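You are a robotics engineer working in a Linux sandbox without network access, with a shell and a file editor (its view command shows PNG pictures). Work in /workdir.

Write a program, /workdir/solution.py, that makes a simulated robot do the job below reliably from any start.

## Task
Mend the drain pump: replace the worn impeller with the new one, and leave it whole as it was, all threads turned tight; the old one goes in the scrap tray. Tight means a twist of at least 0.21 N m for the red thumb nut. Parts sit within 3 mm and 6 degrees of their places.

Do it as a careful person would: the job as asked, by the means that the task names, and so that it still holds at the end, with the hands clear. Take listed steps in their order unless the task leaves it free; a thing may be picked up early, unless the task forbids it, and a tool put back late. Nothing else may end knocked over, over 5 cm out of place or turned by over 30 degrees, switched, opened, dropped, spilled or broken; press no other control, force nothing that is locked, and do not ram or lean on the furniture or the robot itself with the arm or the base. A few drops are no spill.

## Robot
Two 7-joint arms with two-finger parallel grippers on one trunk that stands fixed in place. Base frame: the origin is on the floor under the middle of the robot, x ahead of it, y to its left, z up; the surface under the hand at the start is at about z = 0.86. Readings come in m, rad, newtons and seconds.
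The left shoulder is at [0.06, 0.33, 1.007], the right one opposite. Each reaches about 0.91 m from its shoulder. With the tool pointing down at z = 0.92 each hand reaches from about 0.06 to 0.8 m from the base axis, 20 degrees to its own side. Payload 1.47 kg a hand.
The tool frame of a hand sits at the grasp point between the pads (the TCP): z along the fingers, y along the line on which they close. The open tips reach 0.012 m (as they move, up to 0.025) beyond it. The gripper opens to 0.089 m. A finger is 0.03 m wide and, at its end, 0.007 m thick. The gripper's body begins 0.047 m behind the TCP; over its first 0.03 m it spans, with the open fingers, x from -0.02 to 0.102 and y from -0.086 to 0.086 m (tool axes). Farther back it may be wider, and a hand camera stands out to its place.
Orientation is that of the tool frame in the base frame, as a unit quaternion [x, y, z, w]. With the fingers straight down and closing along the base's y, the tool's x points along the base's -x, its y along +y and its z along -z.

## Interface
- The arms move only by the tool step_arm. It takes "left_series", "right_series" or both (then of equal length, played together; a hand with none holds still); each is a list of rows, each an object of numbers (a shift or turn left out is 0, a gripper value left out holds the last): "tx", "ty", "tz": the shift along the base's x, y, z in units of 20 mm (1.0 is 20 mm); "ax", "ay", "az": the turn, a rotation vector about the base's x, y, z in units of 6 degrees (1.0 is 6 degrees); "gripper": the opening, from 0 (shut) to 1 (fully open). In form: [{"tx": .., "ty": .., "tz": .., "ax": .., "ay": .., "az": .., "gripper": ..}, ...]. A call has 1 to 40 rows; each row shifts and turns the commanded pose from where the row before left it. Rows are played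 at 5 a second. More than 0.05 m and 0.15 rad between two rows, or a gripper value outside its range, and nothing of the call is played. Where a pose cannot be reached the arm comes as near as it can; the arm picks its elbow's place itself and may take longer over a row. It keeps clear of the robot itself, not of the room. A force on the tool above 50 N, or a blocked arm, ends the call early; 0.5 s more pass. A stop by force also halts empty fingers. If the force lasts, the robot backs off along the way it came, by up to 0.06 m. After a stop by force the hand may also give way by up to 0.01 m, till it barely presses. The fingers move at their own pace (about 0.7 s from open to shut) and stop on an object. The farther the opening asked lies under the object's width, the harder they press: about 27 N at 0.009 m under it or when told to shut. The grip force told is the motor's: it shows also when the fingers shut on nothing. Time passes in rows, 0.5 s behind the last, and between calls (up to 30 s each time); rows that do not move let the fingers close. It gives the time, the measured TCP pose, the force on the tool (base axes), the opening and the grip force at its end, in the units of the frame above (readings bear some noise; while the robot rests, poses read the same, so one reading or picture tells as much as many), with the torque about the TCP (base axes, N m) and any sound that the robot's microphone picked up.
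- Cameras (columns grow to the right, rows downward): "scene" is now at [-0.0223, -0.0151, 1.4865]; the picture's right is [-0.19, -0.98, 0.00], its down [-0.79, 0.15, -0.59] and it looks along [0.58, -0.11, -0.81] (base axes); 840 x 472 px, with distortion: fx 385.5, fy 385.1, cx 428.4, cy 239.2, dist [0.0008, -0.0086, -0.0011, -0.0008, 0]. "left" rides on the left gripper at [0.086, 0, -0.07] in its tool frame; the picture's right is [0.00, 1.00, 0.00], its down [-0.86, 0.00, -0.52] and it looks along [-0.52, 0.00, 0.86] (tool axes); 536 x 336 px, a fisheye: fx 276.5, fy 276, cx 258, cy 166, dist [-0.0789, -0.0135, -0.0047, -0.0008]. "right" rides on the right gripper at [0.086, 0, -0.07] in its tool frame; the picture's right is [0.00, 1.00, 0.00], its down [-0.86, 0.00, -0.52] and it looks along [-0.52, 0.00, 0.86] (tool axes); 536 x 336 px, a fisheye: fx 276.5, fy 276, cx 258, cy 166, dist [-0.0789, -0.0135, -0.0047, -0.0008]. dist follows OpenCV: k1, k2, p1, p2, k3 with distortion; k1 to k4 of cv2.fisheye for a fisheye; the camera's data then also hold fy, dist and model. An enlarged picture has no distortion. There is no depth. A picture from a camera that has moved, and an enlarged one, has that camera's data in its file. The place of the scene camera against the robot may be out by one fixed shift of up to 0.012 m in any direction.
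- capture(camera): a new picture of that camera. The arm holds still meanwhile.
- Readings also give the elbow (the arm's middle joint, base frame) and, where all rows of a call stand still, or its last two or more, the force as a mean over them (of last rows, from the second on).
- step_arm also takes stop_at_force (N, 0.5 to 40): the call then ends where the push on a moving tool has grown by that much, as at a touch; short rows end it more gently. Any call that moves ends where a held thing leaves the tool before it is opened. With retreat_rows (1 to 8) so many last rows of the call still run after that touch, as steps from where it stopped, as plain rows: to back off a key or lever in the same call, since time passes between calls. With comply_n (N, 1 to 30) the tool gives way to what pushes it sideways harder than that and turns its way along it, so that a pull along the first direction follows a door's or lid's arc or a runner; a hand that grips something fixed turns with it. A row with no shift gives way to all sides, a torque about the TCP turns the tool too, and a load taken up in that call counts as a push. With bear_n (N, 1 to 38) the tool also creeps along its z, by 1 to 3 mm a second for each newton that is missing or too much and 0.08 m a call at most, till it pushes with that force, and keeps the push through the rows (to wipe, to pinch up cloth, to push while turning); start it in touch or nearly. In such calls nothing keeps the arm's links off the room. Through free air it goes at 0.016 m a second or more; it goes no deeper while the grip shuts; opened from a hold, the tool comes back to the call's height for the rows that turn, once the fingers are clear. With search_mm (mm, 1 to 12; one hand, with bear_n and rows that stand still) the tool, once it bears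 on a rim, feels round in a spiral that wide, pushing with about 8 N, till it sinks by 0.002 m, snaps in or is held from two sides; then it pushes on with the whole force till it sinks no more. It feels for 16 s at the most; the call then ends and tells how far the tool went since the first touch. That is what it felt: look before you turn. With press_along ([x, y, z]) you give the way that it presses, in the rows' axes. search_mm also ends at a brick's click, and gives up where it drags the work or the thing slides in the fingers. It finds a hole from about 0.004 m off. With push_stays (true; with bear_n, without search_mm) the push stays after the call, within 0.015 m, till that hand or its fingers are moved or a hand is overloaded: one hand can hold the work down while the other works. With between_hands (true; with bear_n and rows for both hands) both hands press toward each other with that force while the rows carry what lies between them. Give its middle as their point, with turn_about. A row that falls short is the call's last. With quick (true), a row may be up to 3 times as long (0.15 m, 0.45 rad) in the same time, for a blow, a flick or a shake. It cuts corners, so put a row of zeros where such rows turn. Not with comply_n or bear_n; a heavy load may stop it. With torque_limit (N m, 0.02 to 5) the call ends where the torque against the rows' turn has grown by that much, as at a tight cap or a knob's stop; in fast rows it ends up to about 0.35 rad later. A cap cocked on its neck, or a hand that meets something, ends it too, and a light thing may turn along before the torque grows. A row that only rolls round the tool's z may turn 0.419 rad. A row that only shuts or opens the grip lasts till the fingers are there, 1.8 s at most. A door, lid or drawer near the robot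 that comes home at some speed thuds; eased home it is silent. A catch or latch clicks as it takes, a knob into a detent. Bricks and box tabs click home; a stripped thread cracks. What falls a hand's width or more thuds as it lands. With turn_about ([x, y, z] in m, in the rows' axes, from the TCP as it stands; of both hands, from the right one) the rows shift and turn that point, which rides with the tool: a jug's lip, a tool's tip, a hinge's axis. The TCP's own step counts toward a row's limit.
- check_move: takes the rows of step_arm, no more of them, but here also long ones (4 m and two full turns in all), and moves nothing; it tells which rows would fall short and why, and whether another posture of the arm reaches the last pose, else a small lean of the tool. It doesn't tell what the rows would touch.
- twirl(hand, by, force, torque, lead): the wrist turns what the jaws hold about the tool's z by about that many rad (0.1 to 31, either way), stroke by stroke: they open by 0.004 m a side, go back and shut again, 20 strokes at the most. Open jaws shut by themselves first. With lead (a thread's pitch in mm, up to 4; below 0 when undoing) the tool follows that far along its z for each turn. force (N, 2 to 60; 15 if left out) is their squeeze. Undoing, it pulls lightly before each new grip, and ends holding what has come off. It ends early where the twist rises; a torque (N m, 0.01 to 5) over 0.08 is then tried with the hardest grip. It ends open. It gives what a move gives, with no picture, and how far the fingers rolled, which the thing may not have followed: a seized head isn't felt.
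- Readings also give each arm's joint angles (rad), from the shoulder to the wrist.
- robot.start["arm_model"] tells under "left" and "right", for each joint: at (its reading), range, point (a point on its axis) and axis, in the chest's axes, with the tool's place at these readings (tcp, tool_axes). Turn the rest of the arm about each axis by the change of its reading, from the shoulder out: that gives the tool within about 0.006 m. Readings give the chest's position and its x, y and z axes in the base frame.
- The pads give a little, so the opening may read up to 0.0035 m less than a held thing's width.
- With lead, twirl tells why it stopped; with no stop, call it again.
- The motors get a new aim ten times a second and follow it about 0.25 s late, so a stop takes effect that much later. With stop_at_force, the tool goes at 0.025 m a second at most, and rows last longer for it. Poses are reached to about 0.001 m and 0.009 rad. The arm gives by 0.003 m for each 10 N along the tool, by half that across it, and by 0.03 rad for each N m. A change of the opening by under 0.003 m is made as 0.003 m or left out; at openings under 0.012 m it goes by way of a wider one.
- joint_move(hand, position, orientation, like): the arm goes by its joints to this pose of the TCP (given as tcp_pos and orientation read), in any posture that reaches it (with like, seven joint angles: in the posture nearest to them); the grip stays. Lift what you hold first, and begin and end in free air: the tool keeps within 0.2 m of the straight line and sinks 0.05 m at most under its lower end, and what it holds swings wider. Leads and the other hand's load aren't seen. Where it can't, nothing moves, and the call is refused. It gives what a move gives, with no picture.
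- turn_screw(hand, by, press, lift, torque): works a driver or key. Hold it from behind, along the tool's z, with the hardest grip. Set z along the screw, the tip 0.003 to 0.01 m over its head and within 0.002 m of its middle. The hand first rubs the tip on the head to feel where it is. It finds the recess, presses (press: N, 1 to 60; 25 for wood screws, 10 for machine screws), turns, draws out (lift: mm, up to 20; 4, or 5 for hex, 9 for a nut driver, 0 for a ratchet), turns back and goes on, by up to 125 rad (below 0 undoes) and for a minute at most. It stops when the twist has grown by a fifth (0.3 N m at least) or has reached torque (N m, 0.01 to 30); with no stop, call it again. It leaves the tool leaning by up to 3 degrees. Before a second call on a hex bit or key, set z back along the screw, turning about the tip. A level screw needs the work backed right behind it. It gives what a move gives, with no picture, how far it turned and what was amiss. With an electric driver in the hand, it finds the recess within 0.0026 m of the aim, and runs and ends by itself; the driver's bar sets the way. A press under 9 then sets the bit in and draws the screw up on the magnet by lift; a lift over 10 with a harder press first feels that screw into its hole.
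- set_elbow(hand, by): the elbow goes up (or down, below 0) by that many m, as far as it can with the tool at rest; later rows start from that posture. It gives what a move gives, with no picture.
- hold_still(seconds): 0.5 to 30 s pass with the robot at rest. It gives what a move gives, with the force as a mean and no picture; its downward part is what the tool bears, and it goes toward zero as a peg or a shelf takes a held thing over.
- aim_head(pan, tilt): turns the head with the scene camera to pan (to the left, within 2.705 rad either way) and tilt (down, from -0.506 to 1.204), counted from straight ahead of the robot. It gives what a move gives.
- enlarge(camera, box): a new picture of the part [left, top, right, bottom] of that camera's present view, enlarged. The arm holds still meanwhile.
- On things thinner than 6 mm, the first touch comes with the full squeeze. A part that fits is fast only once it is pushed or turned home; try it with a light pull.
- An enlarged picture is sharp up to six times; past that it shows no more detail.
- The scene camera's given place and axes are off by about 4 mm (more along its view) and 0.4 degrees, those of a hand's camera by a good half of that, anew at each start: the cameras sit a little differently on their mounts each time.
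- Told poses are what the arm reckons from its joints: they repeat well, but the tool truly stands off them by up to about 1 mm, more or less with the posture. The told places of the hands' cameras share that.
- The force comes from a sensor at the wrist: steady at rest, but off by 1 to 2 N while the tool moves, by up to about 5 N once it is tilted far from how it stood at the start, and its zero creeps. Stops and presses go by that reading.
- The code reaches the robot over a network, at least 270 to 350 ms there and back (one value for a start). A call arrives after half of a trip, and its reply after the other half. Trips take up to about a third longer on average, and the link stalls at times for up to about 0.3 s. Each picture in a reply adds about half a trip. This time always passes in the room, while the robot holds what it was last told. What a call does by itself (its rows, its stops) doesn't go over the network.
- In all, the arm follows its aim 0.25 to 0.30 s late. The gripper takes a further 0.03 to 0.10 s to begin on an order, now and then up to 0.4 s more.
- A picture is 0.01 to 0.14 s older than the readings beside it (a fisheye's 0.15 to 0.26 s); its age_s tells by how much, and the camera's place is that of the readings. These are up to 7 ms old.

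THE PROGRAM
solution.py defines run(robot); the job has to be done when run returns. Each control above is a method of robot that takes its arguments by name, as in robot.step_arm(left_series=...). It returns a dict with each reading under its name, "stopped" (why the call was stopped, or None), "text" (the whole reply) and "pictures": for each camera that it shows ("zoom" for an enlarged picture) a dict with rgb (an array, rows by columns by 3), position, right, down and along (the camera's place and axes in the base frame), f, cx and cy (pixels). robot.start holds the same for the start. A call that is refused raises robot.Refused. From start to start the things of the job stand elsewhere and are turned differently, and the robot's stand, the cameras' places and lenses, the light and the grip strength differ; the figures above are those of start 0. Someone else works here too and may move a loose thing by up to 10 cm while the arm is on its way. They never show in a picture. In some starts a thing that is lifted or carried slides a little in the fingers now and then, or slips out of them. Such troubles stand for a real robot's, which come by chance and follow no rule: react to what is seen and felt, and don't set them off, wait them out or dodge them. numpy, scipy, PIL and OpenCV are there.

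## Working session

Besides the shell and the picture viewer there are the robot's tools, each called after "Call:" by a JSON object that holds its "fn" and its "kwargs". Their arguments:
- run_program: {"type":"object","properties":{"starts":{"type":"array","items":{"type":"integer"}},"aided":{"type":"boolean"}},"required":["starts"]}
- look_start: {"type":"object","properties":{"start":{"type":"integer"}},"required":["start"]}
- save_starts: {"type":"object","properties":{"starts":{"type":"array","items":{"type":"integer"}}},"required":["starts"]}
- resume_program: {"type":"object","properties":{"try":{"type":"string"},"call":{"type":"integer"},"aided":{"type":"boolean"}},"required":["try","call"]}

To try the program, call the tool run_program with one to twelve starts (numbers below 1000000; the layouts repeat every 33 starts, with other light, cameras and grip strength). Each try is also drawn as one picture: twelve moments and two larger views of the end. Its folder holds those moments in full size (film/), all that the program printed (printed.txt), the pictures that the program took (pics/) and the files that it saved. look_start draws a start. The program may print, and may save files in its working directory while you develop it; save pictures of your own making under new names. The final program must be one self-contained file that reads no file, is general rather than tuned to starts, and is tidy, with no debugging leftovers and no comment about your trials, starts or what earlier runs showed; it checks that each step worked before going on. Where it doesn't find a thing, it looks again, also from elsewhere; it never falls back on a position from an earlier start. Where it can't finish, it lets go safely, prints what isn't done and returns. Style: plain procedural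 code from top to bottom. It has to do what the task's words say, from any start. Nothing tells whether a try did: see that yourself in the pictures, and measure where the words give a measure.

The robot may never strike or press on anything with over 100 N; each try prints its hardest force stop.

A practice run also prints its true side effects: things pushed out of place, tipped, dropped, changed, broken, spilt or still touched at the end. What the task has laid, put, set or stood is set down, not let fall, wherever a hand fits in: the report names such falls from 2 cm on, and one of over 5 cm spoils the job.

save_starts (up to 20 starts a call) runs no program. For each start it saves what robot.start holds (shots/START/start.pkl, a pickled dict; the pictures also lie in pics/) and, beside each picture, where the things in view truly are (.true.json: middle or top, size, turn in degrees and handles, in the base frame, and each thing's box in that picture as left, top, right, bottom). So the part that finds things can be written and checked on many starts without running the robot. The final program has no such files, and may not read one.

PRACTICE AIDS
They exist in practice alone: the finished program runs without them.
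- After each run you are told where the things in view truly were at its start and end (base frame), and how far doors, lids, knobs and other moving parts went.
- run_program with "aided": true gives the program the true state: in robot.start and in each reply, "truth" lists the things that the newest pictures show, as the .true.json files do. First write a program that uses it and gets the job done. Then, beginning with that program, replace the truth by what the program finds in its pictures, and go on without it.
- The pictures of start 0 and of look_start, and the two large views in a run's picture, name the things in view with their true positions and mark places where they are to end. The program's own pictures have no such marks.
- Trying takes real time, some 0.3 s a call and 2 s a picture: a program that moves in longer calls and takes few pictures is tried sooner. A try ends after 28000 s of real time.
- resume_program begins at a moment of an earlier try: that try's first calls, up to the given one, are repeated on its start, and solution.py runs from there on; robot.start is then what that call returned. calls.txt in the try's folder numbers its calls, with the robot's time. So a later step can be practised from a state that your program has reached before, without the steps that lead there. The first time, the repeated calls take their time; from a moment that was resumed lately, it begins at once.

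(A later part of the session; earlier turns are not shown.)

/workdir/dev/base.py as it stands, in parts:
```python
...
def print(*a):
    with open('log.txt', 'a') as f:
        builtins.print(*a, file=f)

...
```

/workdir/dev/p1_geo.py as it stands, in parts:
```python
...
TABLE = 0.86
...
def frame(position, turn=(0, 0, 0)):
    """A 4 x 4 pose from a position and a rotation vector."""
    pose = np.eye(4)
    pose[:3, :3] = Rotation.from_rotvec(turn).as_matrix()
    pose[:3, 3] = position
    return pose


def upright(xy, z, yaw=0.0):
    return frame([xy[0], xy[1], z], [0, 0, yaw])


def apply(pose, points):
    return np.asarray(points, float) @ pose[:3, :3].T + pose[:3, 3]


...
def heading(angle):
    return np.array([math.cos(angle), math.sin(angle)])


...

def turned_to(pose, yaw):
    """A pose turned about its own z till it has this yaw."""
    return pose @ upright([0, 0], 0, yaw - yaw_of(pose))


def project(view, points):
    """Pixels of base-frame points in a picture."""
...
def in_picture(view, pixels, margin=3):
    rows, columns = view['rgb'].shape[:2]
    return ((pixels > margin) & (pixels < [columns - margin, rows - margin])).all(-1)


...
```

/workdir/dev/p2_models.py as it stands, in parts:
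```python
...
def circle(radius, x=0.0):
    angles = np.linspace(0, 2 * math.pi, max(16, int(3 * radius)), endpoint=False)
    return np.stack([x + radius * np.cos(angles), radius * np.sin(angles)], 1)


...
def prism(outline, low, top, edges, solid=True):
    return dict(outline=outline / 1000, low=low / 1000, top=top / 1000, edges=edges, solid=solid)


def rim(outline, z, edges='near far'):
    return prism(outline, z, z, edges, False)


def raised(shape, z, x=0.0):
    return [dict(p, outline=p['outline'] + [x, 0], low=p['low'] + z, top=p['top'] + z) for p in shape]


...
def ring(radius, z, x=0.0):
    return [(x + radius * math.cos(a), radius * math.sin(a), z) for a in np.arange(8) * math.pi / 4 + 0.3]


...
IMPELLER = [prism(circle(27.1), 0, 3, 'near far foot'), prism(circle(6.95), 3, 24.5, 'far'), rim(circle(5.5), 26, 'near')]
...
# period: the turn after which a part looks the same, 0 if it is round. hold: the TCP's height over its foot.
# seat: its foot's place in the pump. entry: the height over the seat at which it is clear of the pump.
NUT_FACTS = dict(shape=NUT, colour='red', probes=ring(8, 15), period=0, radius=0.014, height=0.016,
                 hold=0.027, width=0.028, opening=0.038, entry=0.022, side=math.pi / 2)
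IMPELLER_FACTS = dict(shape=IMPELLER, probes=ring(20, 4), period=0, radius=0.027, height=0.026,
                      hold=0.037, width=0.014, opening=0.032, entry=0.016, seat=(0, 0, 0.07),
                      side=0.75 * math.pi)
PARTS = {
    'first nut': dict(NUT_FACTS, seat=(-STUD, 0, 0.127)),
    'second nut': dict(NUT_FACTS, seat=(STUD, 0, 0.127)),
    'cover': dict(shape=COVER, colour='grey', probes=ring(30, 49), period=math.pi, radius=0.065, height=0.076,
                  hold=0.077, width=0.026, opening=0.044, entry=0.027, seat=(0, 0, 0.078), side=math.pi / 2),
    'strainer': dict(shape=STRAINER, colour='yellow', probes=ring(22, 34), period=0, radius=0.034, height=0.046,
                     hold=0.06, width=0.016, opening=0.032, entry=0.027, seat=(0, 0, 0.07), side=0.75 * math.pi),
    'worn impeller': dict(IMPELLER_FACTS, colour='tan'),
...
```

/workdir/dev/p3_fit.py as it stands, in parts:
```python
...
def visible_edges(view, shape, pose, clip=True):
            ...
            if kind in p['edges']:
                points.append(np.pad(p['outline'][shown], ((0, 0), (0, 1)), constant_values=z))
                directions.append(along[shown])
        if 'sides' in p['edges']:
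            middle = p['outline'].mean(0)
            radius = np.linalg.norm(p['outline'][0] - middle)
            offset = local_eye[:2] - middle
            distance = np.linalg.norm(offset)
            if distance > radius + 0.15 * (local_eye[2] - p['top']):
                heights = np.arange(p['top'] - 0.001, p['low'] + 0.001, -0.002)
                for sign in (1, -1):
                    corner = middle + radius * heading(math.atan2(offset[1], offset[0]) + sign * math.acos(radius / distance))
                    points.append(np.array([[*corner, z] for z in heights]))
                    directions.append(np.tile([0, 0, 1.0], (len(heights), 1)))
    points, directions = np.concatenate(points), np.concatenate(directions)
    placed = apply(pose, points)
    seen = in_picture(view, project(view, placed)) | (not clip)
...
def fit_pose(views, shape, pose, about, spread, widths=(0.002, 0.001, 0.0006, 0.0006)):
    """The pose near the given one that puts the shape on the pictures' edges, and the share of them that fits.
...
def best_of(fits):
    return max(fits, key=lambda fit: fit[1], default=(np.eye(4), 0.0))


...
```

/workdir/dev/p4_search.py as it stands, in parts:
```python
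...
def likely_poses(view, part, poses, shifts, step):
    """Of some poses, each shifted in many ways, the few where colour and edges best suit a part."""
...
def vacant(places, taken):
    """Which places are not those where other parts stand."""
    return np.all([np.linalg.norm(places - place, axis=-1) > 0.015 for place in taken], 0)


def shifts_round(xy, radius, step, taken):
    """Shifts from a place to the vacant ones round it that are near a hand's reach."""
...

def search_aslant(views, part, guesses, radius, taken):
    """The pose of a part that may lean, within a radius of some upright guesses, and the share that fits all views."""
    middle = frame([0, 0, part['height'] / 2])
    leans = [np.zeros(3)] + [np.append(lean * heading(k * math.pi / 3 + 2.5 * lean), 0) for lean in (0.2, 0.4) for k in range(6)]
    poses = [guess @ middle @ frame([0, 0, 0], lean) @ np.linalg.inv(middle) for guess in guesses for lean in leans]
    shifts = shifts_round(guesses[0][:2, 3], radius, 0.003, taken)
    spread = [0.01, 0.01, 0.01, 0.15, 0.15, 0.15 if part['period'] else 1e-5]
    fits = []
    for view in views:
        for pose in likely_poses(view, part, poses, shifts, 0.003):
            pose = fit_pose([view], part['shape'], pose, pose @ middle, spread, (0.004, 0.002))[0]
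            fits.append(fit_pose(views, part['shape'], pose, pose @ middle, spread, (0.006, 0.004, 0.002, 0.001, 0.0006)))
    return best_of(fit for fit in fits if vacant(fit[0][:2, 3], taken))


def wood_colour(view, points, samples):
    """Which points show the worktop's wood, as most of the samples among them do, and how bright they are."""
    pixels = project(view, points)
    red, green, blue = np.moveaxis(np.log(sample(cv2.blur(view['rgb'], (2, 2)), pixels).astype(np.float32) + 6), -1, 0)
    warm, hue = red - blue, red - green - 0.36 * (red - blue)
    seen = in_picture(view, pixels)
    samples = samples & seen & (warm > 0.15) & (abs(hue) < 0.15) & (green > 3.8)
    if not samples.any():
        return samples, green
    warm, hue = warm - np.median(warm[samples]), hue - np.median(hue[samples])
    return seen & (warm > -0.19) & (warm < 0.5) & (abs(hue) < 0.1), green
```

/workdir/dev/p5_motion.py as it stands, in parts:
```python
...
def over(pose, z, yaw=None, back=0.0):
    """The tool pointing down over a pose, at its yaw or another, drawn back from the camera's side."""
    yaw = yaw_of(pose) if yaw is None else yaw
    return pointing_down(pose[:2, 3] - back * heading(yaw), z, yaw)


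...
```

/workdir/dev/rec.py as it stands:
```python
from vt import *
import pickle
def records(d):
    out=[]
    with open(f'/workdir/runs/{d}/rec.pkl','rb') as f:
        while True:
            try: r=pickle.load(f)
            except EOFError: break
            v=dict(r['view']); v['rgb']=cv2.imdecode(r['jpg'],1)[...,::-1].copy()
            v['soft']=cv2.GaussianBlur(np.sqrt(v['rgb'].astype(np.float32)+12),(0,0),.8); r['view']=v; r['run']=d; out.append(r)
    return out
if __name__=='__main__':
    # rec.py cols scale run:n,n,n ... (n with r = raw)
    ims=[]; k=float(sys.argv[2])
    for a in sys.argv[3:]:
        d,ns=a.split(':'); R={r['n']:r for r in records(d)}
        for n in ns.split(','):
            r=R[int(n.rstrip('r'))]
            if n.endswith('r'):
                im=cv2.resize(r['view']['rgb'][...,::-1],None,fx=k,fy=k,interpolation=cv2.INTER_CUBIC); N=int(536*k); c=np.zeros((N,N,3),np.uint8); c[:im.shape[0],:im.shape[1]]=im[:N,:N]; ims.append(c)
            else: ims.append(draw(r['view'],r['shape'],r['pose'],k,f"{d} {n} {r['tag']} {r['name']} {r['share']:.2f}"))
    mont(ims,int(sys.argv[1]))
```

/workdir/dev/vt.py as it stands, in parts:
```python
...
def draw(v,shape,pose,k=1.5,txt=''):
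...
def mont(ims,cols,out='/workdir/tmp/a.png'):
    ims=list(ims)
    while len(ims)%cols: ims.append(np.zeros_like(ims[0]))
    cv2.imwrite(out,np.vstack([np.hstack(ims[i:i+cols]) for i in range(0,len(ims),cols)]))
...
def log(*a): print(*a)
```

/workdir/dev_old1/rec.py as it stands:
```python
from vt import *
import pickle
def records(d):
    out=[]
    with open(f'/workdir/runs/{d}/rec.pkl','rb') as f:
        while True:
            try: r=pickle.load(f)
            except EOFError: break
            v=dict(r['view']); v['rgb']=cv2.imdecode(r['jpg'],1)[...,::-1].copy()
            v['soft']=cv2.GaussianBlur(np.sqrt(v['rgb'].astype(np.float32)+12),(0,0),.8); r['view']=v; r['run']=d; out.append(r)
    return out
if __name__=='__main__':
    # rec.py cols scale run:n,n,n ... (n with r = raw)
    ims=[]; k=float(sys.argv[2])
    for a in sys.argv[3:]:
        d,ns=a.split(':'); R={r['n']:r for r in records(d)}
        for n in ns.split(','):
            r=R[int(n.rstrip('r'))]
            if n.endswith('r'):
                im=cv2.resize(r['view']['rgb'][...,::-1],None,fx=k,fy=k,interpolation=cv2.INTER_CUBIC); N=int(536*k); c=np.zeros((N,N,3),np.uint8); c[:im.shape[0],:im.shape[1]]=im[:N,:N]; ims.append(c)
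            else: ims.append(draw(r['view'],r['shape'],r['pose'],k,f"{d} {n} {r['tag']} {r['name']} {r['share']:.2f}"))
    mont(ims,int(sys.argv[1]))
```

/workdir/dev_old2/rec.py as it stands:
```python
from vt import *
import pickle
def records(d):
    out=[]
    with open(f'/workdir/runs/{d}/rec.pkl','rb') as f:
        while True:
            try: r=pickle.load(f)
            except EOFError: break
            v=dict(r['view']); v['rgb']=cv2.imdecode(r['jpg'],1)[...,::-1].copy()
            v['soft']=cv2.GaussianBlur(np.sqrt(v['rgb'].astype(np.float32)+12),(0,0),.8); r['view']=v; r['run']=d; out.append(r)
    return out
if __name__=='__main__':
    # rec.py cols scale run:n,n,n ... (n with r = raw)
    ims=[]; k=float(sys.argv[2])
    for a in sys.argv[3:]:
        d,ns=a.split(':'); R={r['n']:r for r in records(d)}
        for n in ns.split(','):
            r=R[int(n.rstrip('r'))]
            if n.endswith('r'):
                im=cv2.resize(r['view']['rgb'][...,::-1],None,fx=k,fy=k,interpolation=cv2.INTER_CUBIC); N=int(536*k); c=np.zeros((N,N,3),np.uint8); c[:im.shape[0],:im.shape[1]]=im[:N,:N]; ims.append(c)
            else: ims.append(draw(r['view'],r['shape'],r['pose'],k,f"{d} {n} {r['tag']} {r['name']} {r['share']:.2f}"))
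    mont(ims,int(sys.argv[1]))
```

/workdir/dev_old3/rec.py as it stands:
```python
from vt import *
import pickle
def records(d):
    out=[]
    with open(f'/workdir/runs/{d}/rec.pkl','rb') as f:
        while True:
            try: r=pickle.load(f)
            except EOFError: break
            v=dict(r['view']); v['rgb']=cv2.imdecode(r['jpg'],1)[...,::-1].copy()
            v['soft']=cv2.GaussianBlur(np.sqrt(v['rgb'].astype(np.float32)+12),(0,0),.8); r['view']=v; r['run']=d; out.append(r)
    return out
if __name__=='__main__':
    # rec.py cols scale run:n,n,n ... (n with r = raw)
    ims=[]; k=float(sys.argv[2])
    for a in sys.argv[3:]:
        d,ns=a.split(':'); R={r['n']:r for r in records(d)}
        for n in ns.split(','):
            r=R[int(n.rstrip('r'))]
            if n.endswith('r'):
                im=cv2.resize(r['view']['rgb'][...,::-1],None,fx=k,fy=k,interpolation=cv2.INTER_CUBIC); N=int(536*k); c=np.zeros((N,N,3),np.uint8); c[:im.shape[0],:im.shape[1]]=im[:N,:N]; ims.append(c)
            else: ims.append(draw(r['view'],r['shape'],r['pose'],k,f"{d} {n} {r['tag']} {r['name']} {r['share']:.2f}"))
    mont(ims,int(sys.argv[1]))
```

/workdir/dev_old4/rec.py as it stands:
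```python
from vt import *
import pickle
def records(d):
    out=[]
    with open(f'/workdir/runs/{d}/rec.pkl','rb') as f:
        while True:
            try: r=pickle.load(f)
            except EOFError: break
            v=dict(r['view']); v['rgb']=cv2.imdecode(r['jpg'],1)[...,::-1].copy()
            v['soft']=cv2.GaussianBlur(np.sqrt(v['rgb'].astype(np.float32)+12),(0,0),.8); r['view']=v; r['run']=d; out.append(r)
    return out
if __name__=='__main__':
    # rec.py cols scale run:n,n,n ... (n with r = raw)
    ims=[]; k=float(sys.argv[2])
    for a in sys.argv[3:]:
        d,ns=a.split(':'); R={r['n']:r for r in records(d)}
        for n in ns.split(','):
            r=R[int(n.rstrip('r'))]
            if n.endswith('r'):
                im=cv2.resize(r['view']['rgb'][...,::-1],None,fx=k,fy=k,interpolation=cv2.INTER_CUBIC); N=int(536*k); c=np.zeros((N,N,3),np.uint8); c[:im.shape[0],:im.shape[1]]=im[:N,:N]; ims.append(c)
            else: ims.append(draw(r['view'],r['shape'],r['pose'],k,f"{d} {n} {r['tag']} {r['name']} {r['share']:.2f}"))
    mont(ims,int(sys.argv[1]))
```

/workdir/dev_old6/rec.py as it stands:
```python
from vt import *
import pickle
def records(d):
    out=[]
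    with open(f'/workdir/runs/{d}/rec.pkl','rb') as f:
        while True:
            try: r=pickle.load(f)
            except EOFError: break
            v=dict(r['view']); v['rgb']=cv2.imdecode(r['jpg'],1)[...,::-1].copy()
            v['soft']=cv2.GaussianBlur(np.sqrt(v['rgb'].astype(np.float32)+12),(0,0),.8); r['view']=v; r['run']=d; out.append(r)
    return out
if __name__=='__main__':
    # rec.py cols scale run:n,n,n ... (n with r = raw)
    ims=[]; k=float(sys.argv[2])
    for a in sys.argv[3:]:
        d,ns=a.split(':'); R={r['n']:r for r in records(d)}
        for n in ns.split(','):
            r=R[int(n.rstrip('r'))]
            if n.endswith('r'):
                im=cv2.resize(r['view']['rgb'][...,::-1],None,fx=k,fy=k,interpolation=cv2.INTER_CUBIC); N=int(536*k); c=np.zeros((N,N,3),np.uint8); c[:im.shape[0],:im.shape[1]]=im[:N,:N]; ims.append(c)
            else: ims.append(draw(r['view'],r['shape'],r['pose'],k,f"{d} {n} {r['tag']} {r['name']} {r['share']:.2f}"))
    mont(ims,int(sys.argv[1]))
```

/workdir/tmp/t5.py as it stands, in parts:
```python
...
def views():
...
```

View /workdir/tmp/a.png

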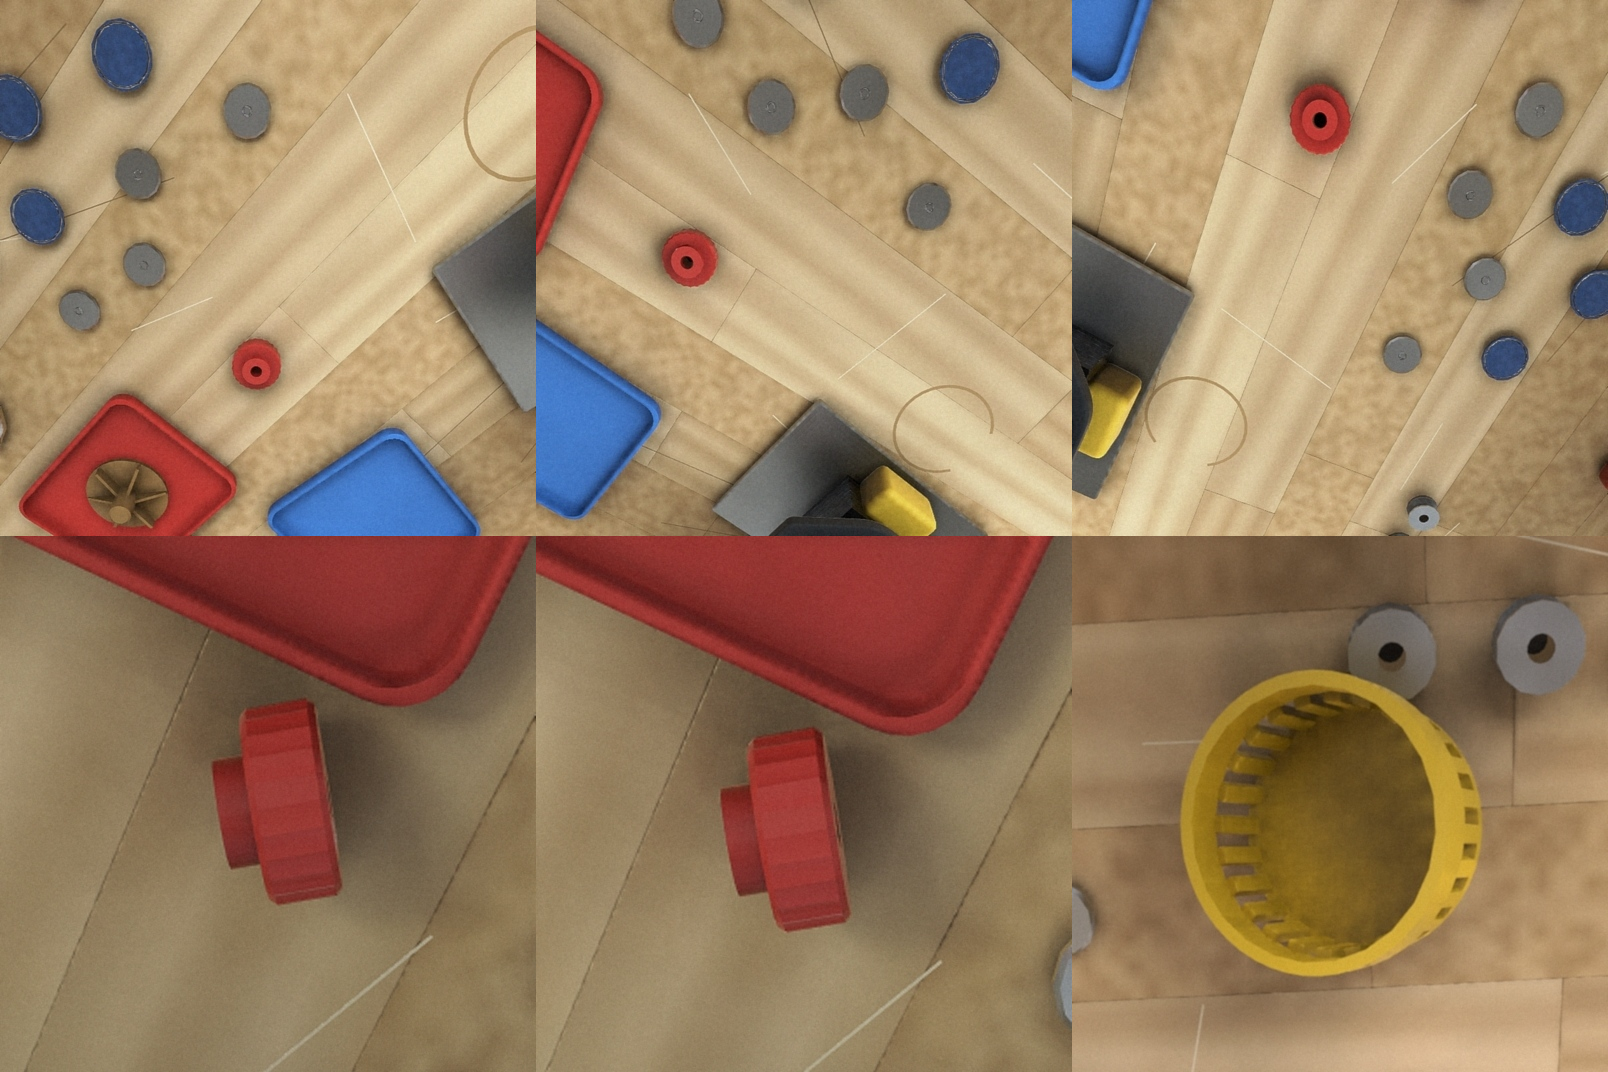

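```bash
cd /workdir/dev && python - <<'EOF'
import re
def sub(f, a, b, n=1):
    s = open(f).read(); assert s.count(a) >= 1, (f, a); 
    if n == 1: assert s.count(a) == 1, (f, a, s.count(a))
    open(f, 'w').write(s.replace(a, b))

sub('p1_geo.py', '''def turned_to(pose, yaw):''', '''def tumble_of(pose):
    """How far a part is from standing upright, up to a half turn."""
    return math.acos(np.clip(pose[2, 2], -1, 1))


def turned_to(pose, yaw):''')

sub('p2_models.py', '''def raised(shape''', '''def lathed(*steps):
    """Round steps (radius, low, top) with the edges that they show from any side."""
    return [piece for radius, low, top in steps
            for piece in (prism(circle(radius), low, top, 'near far sides'), rim(circle(radius), low))]


def lowest(shape, pose):
    return apply(pose, [(*xy, z) for p in shape for xy in p['outline'] for z in (p['low'], p['top'])])[:, 2].min()


def raised(shape''')
sub('p2_models.py', '''# seat: its foot's place in the pump. entry: the height over the seat at which it is clear of the pump.
''', '''# seat: its foot's place in the pump. entry: the height over the seat at which it is clear of the pump.
# tumbled: what differs once it has fallen over. rests: the angles at which it then lies. waist: where it is then held.
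TUMBLED_NUT = dict(shape=lathed((7.4, 0, 5.85), (13.85, 5.85, 15.3)) + [rim(circle(3), 0), rim(circle(3), 16)],
                   rests=(42, 90, 180), waist=0.0105, opening=0.04)
TUMBLED_STRAINER = dict(shape=lathed((33.2, 0, 6), (31.1, 6, 31.8), (8.05, 31.8, 45)) + [rim(circle(29), 0)],
                        rests=(95, 150), waist=0.014, width=0.064, opening=0.082)
TUMBLED_IMPELLER = dict(shape=lathed((27.1, 0, 3), (6.95, 3, 25)), period=0,
                        rests=(135,), waist=0.002, width=0.054, opening=0.072)
''')
sub('p2_models.py', "entry=0.022, side=math.pi / 2)", "entry=0.022, side=math.pi / 2, tumbled=TUMBLED_NUT)")
sub('p2_models.py', "                      side=0.75 * math.pi)", "                      side=0.75 * math.pi, tumbled=TUMBLED_IMPELLER)")
sub('p2_models.py', "seat=(0, 0, 0.07), side=0.75 * math.pi),", "seat=(0, 0, 0.07), side=0.75 * math.pi,\n                     tumbled=TUMBLED_STRAINER),")
sub('p2_models.py', "probes=ring(22, 34)", "probes=ring(22, 30)")
sub('p3_fit.py', "0.15 * (local_eye[2] - p['top'])", "0.15 * abs(local_eye[2] - p['top'])")

s = open('p4_search.py').read()
a, b = s.index('def search_aslant'), s.index('def wood_colour')
s = s[:a] + '''def leaning_poses(part, guesses):
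    """Some upright poses of a part, each also leant to all sides."""
    middle = frame([0, 0, part['height'] / 2])
    leans = [np.zeros(3)] + [np.append(lean * heading(k * math.pi / 3 + 2.5 * lean), 0) for lean in (0.2, 0.4) for k in range(6)]
    return [guess @ middle @ frame([0, 0, 0], lean) @ np.linalg.inv(middle) for guess in guesses for lean in leans]


def search_aslant(views, part, poses, shifts, taken):
    """The pose of a part near one of these, shifted in any of these ways, and the share that fits all views."""
    middle = frame([0, 0, part['height'] / 2])
    spread = [0.01, 0.01, 0.01, 0.15, 0.15, 0.15 if part['period'] else 1e-5]
    fits = []
    for view in views:
        for pose in likely_poses(view, part, poses, shifts, 0.003):
            pose = fit_pose([view], part['shape'], pose, pose @ middle, spread, (0.004, 0.002))[0]
            fits.append(fit_pose(views, part['shape'], pose, pose @ middle, spread, (0.006, 0.004, 0.002, 0.001, 0.0006)))
    return best_of(fit for fit in fits if vacant((fit[0] @ middle)[:2, 3], taken))


def search_tumbled(views, part, xy, floors, shifts, taken):
    """For each way in which a part can lie once it has fallen over, its likeliest pose and the share that fits."""
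    part, fits = dict(part, **part.get('tumbled', dict(rests=()))), []
    for angle in part['rests']:
        lying = frame([0, 0, 0], [0, math.radians(angle), 0]) @ frame([0, 0, -part['waist']])
        poses = [upright(xy, floor - lowest(part['shape'], lying), math.radians(yaw)) @ lying
                 for floor in floors for yaw in range(0, 360, 15 if angle < 180 else 360)]
        fits.append(search_aslant(views, part, poses, shifts, taken))
    return fits


''' + s[b:]
open('p4_search.py', 'w').write(s)
EOF
cat > /workdir/tmp/u1.py <<'EOF'
import sys; sys.path.insert(0,'/workdir/dev')
from rec import *
import time, glob, os
from multiprocessing import Pool
TRUE = {'pump': 'drain pump motor', 'cover': 'pump cover', 'first nut': 'red thumb nut', 'second nut': 'red thumb nut', 'strainer': 'lint strainer', 'tray': 'scrap tray'}
def groups(run):
    R=[r for r in records(run) if r['tag']=='fallen' and r['name']!='cover']
    G=[]
    for r in R:
        if G and G[-1][-1]['n']==r['n']-1 and np.allclose(G[-1][-1]['pose'],r['pose']) and len(G[-1])<3: G[-1].append(r)
        else: G.append([r])
    return G
def work(run):
    out=[]
    for g in groups(run)[:6]:
        name=g[0]['name']; part=PARTS[name]; views=[r['view'] for r in g]
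        ts=[t for t in g[-1]['truth'] if t['name']==TRUE.get(name,name)]
        ts=[t for t in ts if sum(in_picture(v,project(v,np.array(t['centre'])),20) for v in views)==len(views)]
        for t in ts:
            c=np.array(t['centre']); t0=time.time()
            floors=[TABLE+.002] if c[2]<.91 else c[2]-part['height']/2+np.array([-.012,-.004,.004,.012])
            p=dict(part,shape=IMPELLER,period=0) if 'impeller' in name else part
            sh=shifts_round(c[:2]+.001,.03,.003,())
            up=search_aslant(views,p,leaning_poses(p,[upright(c[:2]+.001,z) for z in floors]),sh,())
            tu=search_tumbled(views,part,c[:2]+.001,floors,sh,())
            f=lambda x:f"{x[1]:.2f}@{math.degrees(tumble_of(x[0])):.0f}/{np.linalg.norm(apply(x[0],[0,0,part['height']/2])-c)*1000:.0f}"
            out.append(f"{run} <{g[0]['n']}> {name} true={t.get('tilt')} z={c[2]:.3f} up {f(up)} tumbled {[f(x) for x in tu]} {time.time()-t0:.0f}s")
    return out
if __name__=='__main__':
    runs=[f.split('/')[-2] for f in sorted(glob.glob('/workdir/runs/0[23]*/log.txt')) if f.split('/')[-2]>='029' and any(k in open(f).read() for k in ('fallen first','fallen second','fallen strainer','fallen new','fallen worn'))]
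    print(len(runs), os.cpu_count())
    with Pool(os.cpu_count()) as P:
        for o in P.imap(work,runs):
            for l in o: print(l,flush=True)
EOF
cd /workdir; OMP_NUM_THREADS=1 timeout 560 python tmp/u1.py
```

```text
26 2
029_start125 <12> first nut true=0 z=0.995 up 0.88@0/1 tumbled ['0.83@5/1', '0.54@40/2', '0.47@174/5'] 7s
029_start129 <88> second nut true=0 z=0.995 up 0.83@0/0 tumbled ['0.84@4/1', '0.60@39/1', '0.55@178/5'] 8s
029_start132 <26> strainer true=0 z=0.953 up 0.82@0/1 tumbled ['0.30@92/32', '0.42@170/18'] 12s
029_start132 <73> second nut true=0 z=0.995 up 0.80@1/1 tumbled ['0.88@0/1', '0.40@99/4', '0.56@179/5'] 7s
029_start133 <17> second nut true=0 z=1.001 up 0.92@0/1 tumbled ['0.91@1/1', '0.53@47/3', '0.53@176/5'] 7s
029_start134 <12> first nut true=0 z=1.001 up 0.96@0/0 tumbled ['0.91@2/1', '0.34@94/50', '0.54@175/6'] 7s
029_start134 <12> first nut true=0 z=0.995 up 0.92@0/1 tumbled ['0.91@1/1', '0.58@38/2', '0.60@179/5'] 7s
029_start134 <24> strainer true=0 z=0.953 up 0.84@0/0 tumbled ['0.30@94/19', '0.42@172/19'] 11s
029_start139 <21> strainer true=0 z=0.953 up 0.84@0/1 tumbled ['0.31@96/15', '0.45@169/20'] 11s
029_start139 <27> worn impeller true=0 z=0.949 up 0.92@0/1 tumbled ['0.93@180/24'] 4s
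029_start146 <12> first nut true=180 z=0.995 up 0.64@0/5 tumbled ['0.71@4/4', '0.49@92/8', '0.68@179/1'] 7s
029_start146 <12> first nut true=0 z=0.995 up 0.83@1/1 tumbled ['0.85@7/1', '0.50@75/4', '0.57@173/5'] 6s
029_start146 <15> first nut true=180 z=0.995 up 0.59@4/5 tumbled ['0.70@3/5', '0.47@90/5', '0.71@179/1'] 7s
029_start146 <15> first nut true=0 z=0.995 up 0.80@0/1 tumbled ['0.81@6/1', '0.56@40/3', '0.55@174/5'] 7s
029_start146 <18> first nut true=180 z=0.995 up 0.65@1/5 tumbled ['0.54@39/5', '0.46@86/6', '0.69@180/1'] 7s
029_start146 <18> first nut true=0 z=0.995 up 0.80@0/1 tumbled ['0.82@6/1', '0.52@73/4', '0.54@174/4'] 6s
029_start148 <12> first nut true=0 z=1.001 up 0.82@3/0 tumbled ['0.90@3/0', '0.50@39/1', '0.56@175/5'] 7s
029_start148 <12> first nut true=0 z=0.995 up 0.90@1/1 tumbled ['0.91@5/1', '0.65@36/2', '0.58@179/5'] 6s
029_start149 <15> second nut true=0 z=0.868 up 0.85@2/3 tumbled ['0.91@4/3', '0.43@76/7', '0.53@175/2'] 5s
029_start149 <15> second nut true=0 z=1.001 up 0.86@0/1 tumbled ['0.82@4/1', '0.34@88/7', '0.50@175/5'] 7s
029_start153 <12> first nut true=0 z=1.001 up 0.83@1/1 tumbled ['0.86@5/2', '0.43@44/1', '0.50@176/5'] 7s
029_start153 <12> first nut true=0 z=0.995 up 0.82@0/1 tumbled ['0.83@5/1', '0.60@35/2', '0.54@174/5'] 6s
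029_start157 <15> second nut true=0 z=1.001 up 0.88@1/1 tumbled ['0.85@5/1', '0.54@36/2', '0.53@174/5'] 7s
029_start163 <21> strainer true=0 z=0.953 up 0.80@0/1 tumbled ['0.35@98/21', '0.44@169/18'] 11s
029_start163 <51> strainer true=0 z=0.883 up 0.87@0/1 tumbled ['0.39@95/2', '0.50@161/18'] 7s
030_start125 <12> first nut true=0 z=1.001 up 0.84@1/0 tumbled ['0.94@2/0', '0.35@62/4', '0.53@177/5'] 7s
030_start125 <12> first nut true=0 z=0.995 up 0.89@0/1 tumbled ['0.81@5/0', '0.50@68/3', '0.46@174/4'] 6s
030_start133 <15> second nut true=0 z=0.868 up 0.89@1/1 tumbled ['0.87@5/2', '0.44@67/3', '0.53@170/2'] 5s
030_start133 <15> second nut true=0 z=1.001 up 0.89@0/1 tumbled ['0.87@4/1', '0.58@42/2', '0.54@175/6'] 7s
030_start133 <29> strainer true=0 z=0.953 up 0.89@1/1 tumbled ['0.27@95/20', '0.47@169/19'] 12s
030_start133 <39> worn impeller true=0 z=0.873 up 0.84@0/1 tumbled ['0.86@175/23'] 5s
030_start134 <12> first nut true=0 z=1.001 up 0.96@0/0 tumbled ['0.92@2/1', '0.48@48/2', '0.54@176/5'] 7s
030_start134 <12> first nut true=0 z=0.995 up 0.88@0/1 tumbled ['0.91@0/1', '0.67@37/2', '0.60@177/4'] 6s
030_start134 <50> strainer true=0 z=0.883 up 0.89@0/0 tumbled ['0.27@93/22', '0.45@172/21'] 7s
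030_start134 <80> second nut true=0 z=0.995 up 0.91@0/1 tumbled ['0.90@5/1', '0.59@93/30', '0.56@175/6'] 7s
030_start134 <83> second nut true=0 z=0.995 up 0.96@0/1 tumbled ['0.89@3/1', '0.41@81/3', '0.51@175/5'] 7s
030_start148 <33> new impeller true=0 z=0.877 up 0.95@0/1 tumbled ['0.98@179/23'] 3s
030_start148 <54> first nut true=180 z=0.868 up 0.65@14/3 tumbled ['0.71@6/7', '0.53@87/12', '0.76@178/2'] 6s
030_start148 <57> first nut true=180 z=0.868 up 0.70@1/5 tumbled ['0.74@2/5', '0.50@90/20', '0.70@180/0'] 6s
030_start148 <67> second nut true=180 z=0.995 up 0.47@2/5 tumbled ['0.55@36/5', '0.52@76/3', '0.66@178/1'] 7s
030_start149 <12> first nut true=0 z=1.001 up 0.82@3/2 tumbled ['0.88@2/2', '0.44@41/3', '0.55@178/6'] 8s
030_start149 <12> first nut true=0 z=0.995 up 0.85@1/1 tumbled ['0.78@6/1', '0.52@53/4', '0.55@174/5'] 7s
030_start149 <38> worn impeller true=0 z=0.873 up 0.61@3/9 tumbled ['0.49@111/8'] 4s
030_start153 <12> first nut true=0 z=1.001 up 0.88@1/1 tumbled ['0.90@0/1', '0.48@41/1', '0.54@176/5'] 7s
030_start153 <12> first nut true=0 z=0.995 up 0.80@3/1 tumbled ['0.77@6/1', '0.59@36/2', '0.52@174/4'] 7s
030_start153 <26> strainer true=0 z=0.953 up 0.87@1/1 tumbled ['0.31@97/27', '0.42@170/19'] 12s
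030_start153 <91> first nut true=180 z=0.868 up 0.65@3/7 tumbled ['0.63@30/3', '0.48@95/8', '0.67@178/2'] 4s
030_start171 <18> second nut true=0 z=0.868 up 0.85@2/1 tumbled ['0.86@5/1', '0.53@52/2', '0.52@174/6'] 5s
030_start180 <34> new impeller true=0 z=0.877 up 0.49@6/6 tumbled ['0.52@176/28'] 3s
030_start180 <63> first nut true=180 z=0.868 up 0.80@2/32 tumbled ['0.66@43/4', '0.55@91/5', '0.73@178/1'] 5s
030_start180 <63> first nut true=0 z=0.868 up 0.80@3/1 tumbled ['0.72@5/1', '0.55@91/31', '0.73@178/33'] 5s
030_start187 <12> first nut true=0 z=1.001 up 0.80@2/1 tumbled ['0.92@1/1', '0.34@80/5', '0.52@178/5'] 9s
030_start187 <12> first nut true=0 z=0.995 up 0.90@0/1 tumbled ['0.91@1/0', '0.67@37/1', '0.63@179/5'] 7s
030_start187 <20> second nut true=0 z=0.868 up 0.83@1/1 tumbled ['0.73@4/1', '0.52@60/17', '0.47@174/6'] 5s
030_start187 <20> second nut true=13 z=1.009 up 0.82@13/1 tumbled ['0.93@13/1', '0.46@42/2', '0.58@167/6'] 7s
030_start187 <45> strainer true=0 z=0.883 up 0.90@0/1 tumbled ['0.29@94/9', '0.45@168/15'] 7s
030_start187 <48> strainer true=0 z=0.883 up 0.88@0/1 tumbled ['0.28@102/7', '0.50@172/16'] 7s
030_start193 <12> first nut true=0 z=1.001 up 0.87@1/0 tumbled ['0.86@3/0', '0.47@34/1', '0.55@175/5'] 9s
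030_start193 <12> first nut true=0 z=0.995 up 0.78@1/1 tumbled ['0.85@4/1', '0.59@38/2', '0.55@175/5'] 7s
030_start193 <20> second nut true=0 z=0.868 up 0.88@1/2 tumbled ['0.70@7/2', '0.45@85/5', '0.54@176/4'] 5s
030_start193 <23> second nut true=0 z=0.868 up 0.95@1/1 tumbled ['0.91@4/1', '0.46@52/2', '0.51@176/4'] 5s
038_start267 <65> second nut true=180 z=0.868 up 0.77@1/5 tumbled ['0.79@3/6', '0.54@78/19', '0.68@179/1'] 5s
```

```bash
cd /workdir; cat > tmp/u2.py <<'EOF'
import sys; sys.path.insert(0,'/workdir/dev')
from rec import *
TRUE = {'first nut': 'red thumb nut', 'second nut': 'red thumb nut', 'strainer': 'lint strainer'}
ims=[]
for a in sys.argv[1:]:
    d,ns=a.split(':'); R={r['n']:r for r in records(d)}; g=[R[int(n)] for n in ns.split(',')]
    name=g[0]['name']; part=PARTS[name]; views=[r['view'] for r in g]
    t=max([t for t in g[-1]['truth'] if t['name']==TRUE.get(name,name)],key=lambda t:t['tilt']); c=np.array(t['centre'])
    floors=[TABLE+.002] if c[2]<.91 else [c[2]-part['height']/2]
    tu=search_tumbled(views,part,c[:2]+.001,floors,shifts_round(c[:2]+.001,.03,.003,()),())
    print(a,t['tilt'],[(round(s,2),round(math.degrees(tumble_of(p))),np.round((apply(p,[0,0,part['height']/2])-c)*1000,1).tolist()) for p,s in tu])
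    k=np.argmin(abs(np.array(part['tumbled']['rests'])-t['tilt'])); pose=tu[k][0]
    for v in views:
        dist=np.linalg.norm(c-v['pose'][:3,3]); half=v['f']*part['radius']*1.5/dist; kk=250/half
        im=draw(v,part['tumbled']['shape'],pose,kk); u=(project(v,c)*kk).astype(int)
        im=cv2.copyMakeBorder(im,250,250,250,250,0); ims.append(im[u[1]:u[1]+500,u[0]:u[0]+500])
mont(ims,3)
EOF
python tmp/u2.py 038_start267:65,66,67 038_start267:69 038_start284:63 030_start157:61
```

```text
038_start267:65,66,67 180 [(0.79, 3, [0.1, -0.8, -6.1]), (0.54, 78, [10.2, 1.0, -16.0]), (0.68, 179, [0.5, -1.0, -0.3])]
038_start267:69 180 [(0.73, 46, [-2.0, -4.1, -6.3]), (0.83, 99, [-11.6, -6.4, 8.4]), (0.89, 179, [-0.3, -0.5, 1.0])]
038_start284:63 90 [(0.53, 52, [3.6, 4.5, 5.8]), (0.92, 91, [-1.2, 2.3, 8.8]), (0.51, 167, [-7.6, 13.0, 39.4])]
030_start157:61 150 [(0.35, 100, [-4.6, 5.4, 8.6]), (0.5, 157, [-0.2, 10.6, 1.8])]
```

View /workdir/tmp/a.png

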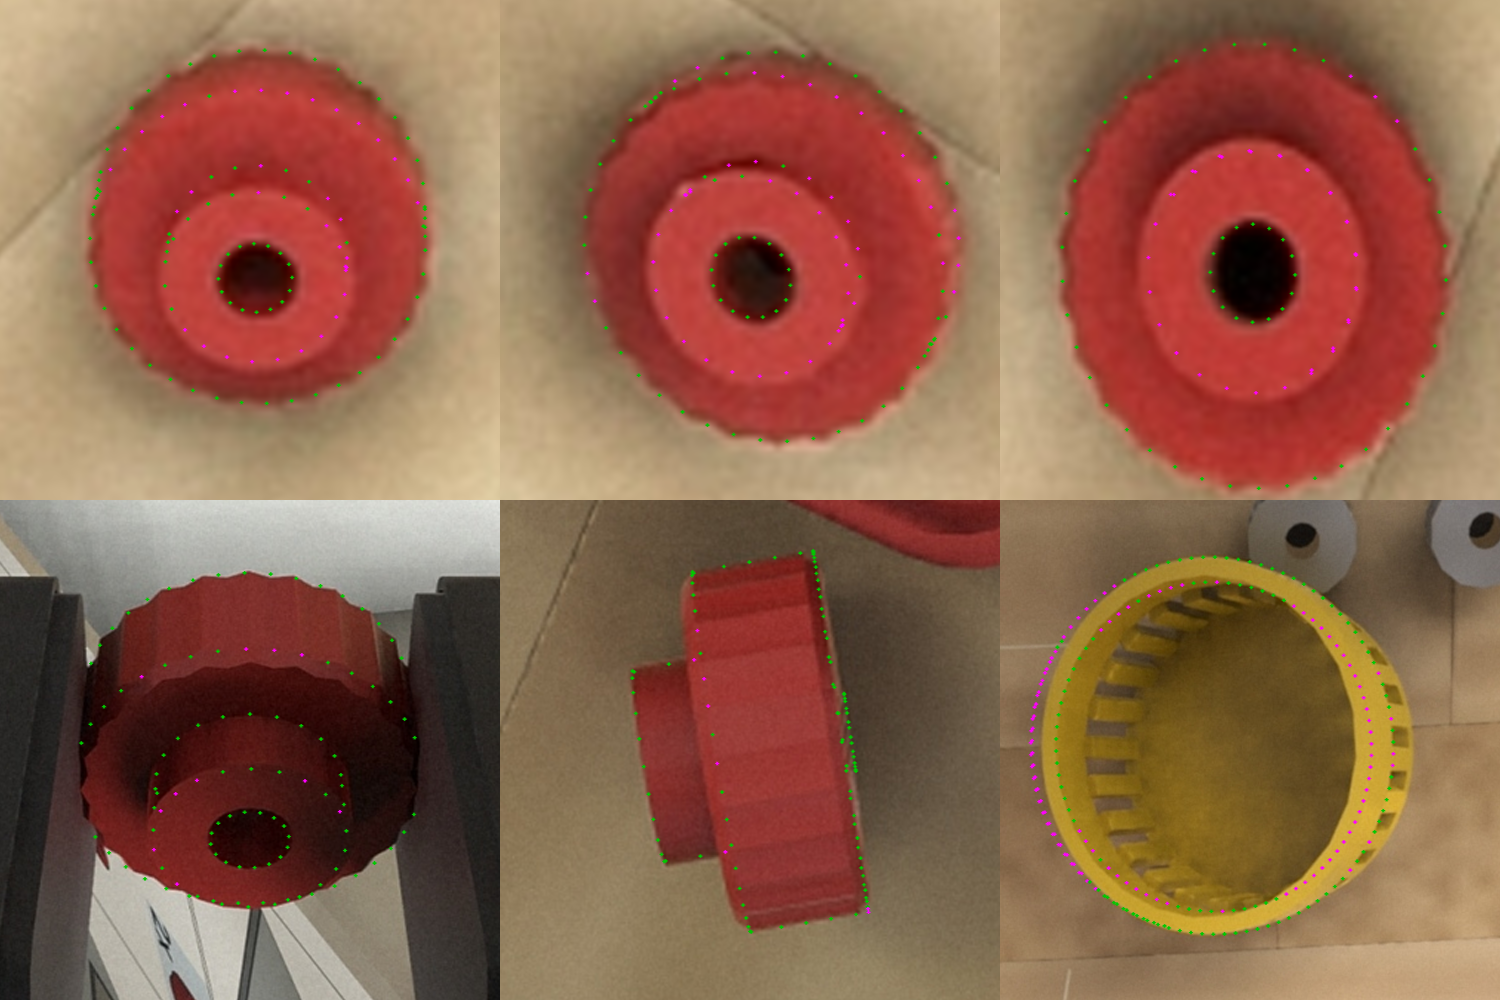

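```bash
cd /workdir/dev && cat > ed.py <<'EOF'
def sub(f, a, b, n=1):
    f = '/workdir/dev/' + f
    s = open(f).read(); assert s.count(a) >= 1, (f, a)
    if n == 1: assert s.count(a) == 1, (f, a, s.count(a))
    open(f, 'w').write(s.replace(a, b))
def between(f, a, b, new):
    f = '/workdir/dev/' + f
    s = open(f).read(); i = s.index(a); j = s.index(b, i + 1) if b else len(s)
    open(f, 'w').write(s[:i] + new + s[j:])
EOF
python - <<'EOF'
from ed import *
sub('p2_models.py', "lathed((7.4, 0, 5.85), (13.85, 5.85, 15.3))", "lathed((7.95, 0, 6.3), (13.8, 6.3, 15.3))")
sub('p2_models.py', "lathed((33.2, 0, 6), (31.1, 6, 31.8), (8.05, 31.8, 45)) + [rim(circle(29), 0)]", "lathed((33.3, 0, 6), (31.1, 5, 31.8), (8.05, 31.8, 45))")
sub('p4_search.py', """        fits.append(search_aslant(views, part, poses, shifts, taken))
    return fits
""", """        fits += [fit for fit in search_aslant(views, part, poses, shifts, taken) if abs(tumble_of(fit[0]) - tumble_of(lying)) < 0.3]
    return best_of(fits)
""")
sub('p4_search.py', '''    """For each way in which a part can lie once it has fallen over, its likeliest pose and the share that fits."""''',
 '''    """The likeliest pose of a part that has fallen over on one of these floors, and the share that fits."""''')
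sub('p4_search.py', "return best_of(fit for fit in fits if vacant((fit[0] @ middle)[:2, 3], taken))", "return [fit for fit in fits if vacant((fit[0] @ middle)[:2, 3], taken)]")
sub('p4_search.py', '"""The pose of a part near one of these, shifted in any of these ways, and the share that fits all views."""', '"""Likely poses of a part near these, shifted in any of these ways, each with the share that fits all views."""')
EOF
cd /workdir; sed -i 's/up=search_aslant(\(.*\))$/up=best_of(search_aslant(\1))/; s/tumbled {\[f(x) for x in tu\]}/tumbled {f(tu)}/; s/groups(run)\[:6\]/groups(run)[:8]/' tmp/u1.py
sed -i 's/^    print(a,t/    tu=[tu]; print(a,t/; s/k=np.argmin.*; pose=tu\[k\]\[0\]/pose=tu[0][0]/' tmp/u2.py
OMP_NUM_THREADS=1 timeout 560 python tmp/u1.py | awk '{print $1,$2,$(NF-6),$(NF-5),$(NF-3),$(NF-1)}' | sort -k3,3 -s | column -c 200; python tmp/u2.py 038_start267:65,66,67 030_start157:56,58 030_start157:61
```

```text
038_start267:65,66,67 180 [(0.86, 180, [0.5, -1.0, -0.0])]
030_start157:56,58 150 [(0.66, 143, [12.8, -3.8, -13.0])]
030_start157:61 150 [(0.62, 157, [-1.3, 9.1, 1.0])]bash: column: command not found
awk: cmd. line:1: (FILENAME=- FNR=1) fatal: attempt to access field -4
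Traceback (most recent call last):
  File "/workdir/tmp/u1.py", line 34, in <module>
    for l in o: print(l,flush=True)
                ~~~~~^^^^^^^^^^^^^^
BrokenPipeError: [Errno 32] Broken pipe
Exception ignored on flushing sys.stdout:
BrokenPipeError: [Errno 32] Broken pipe
```

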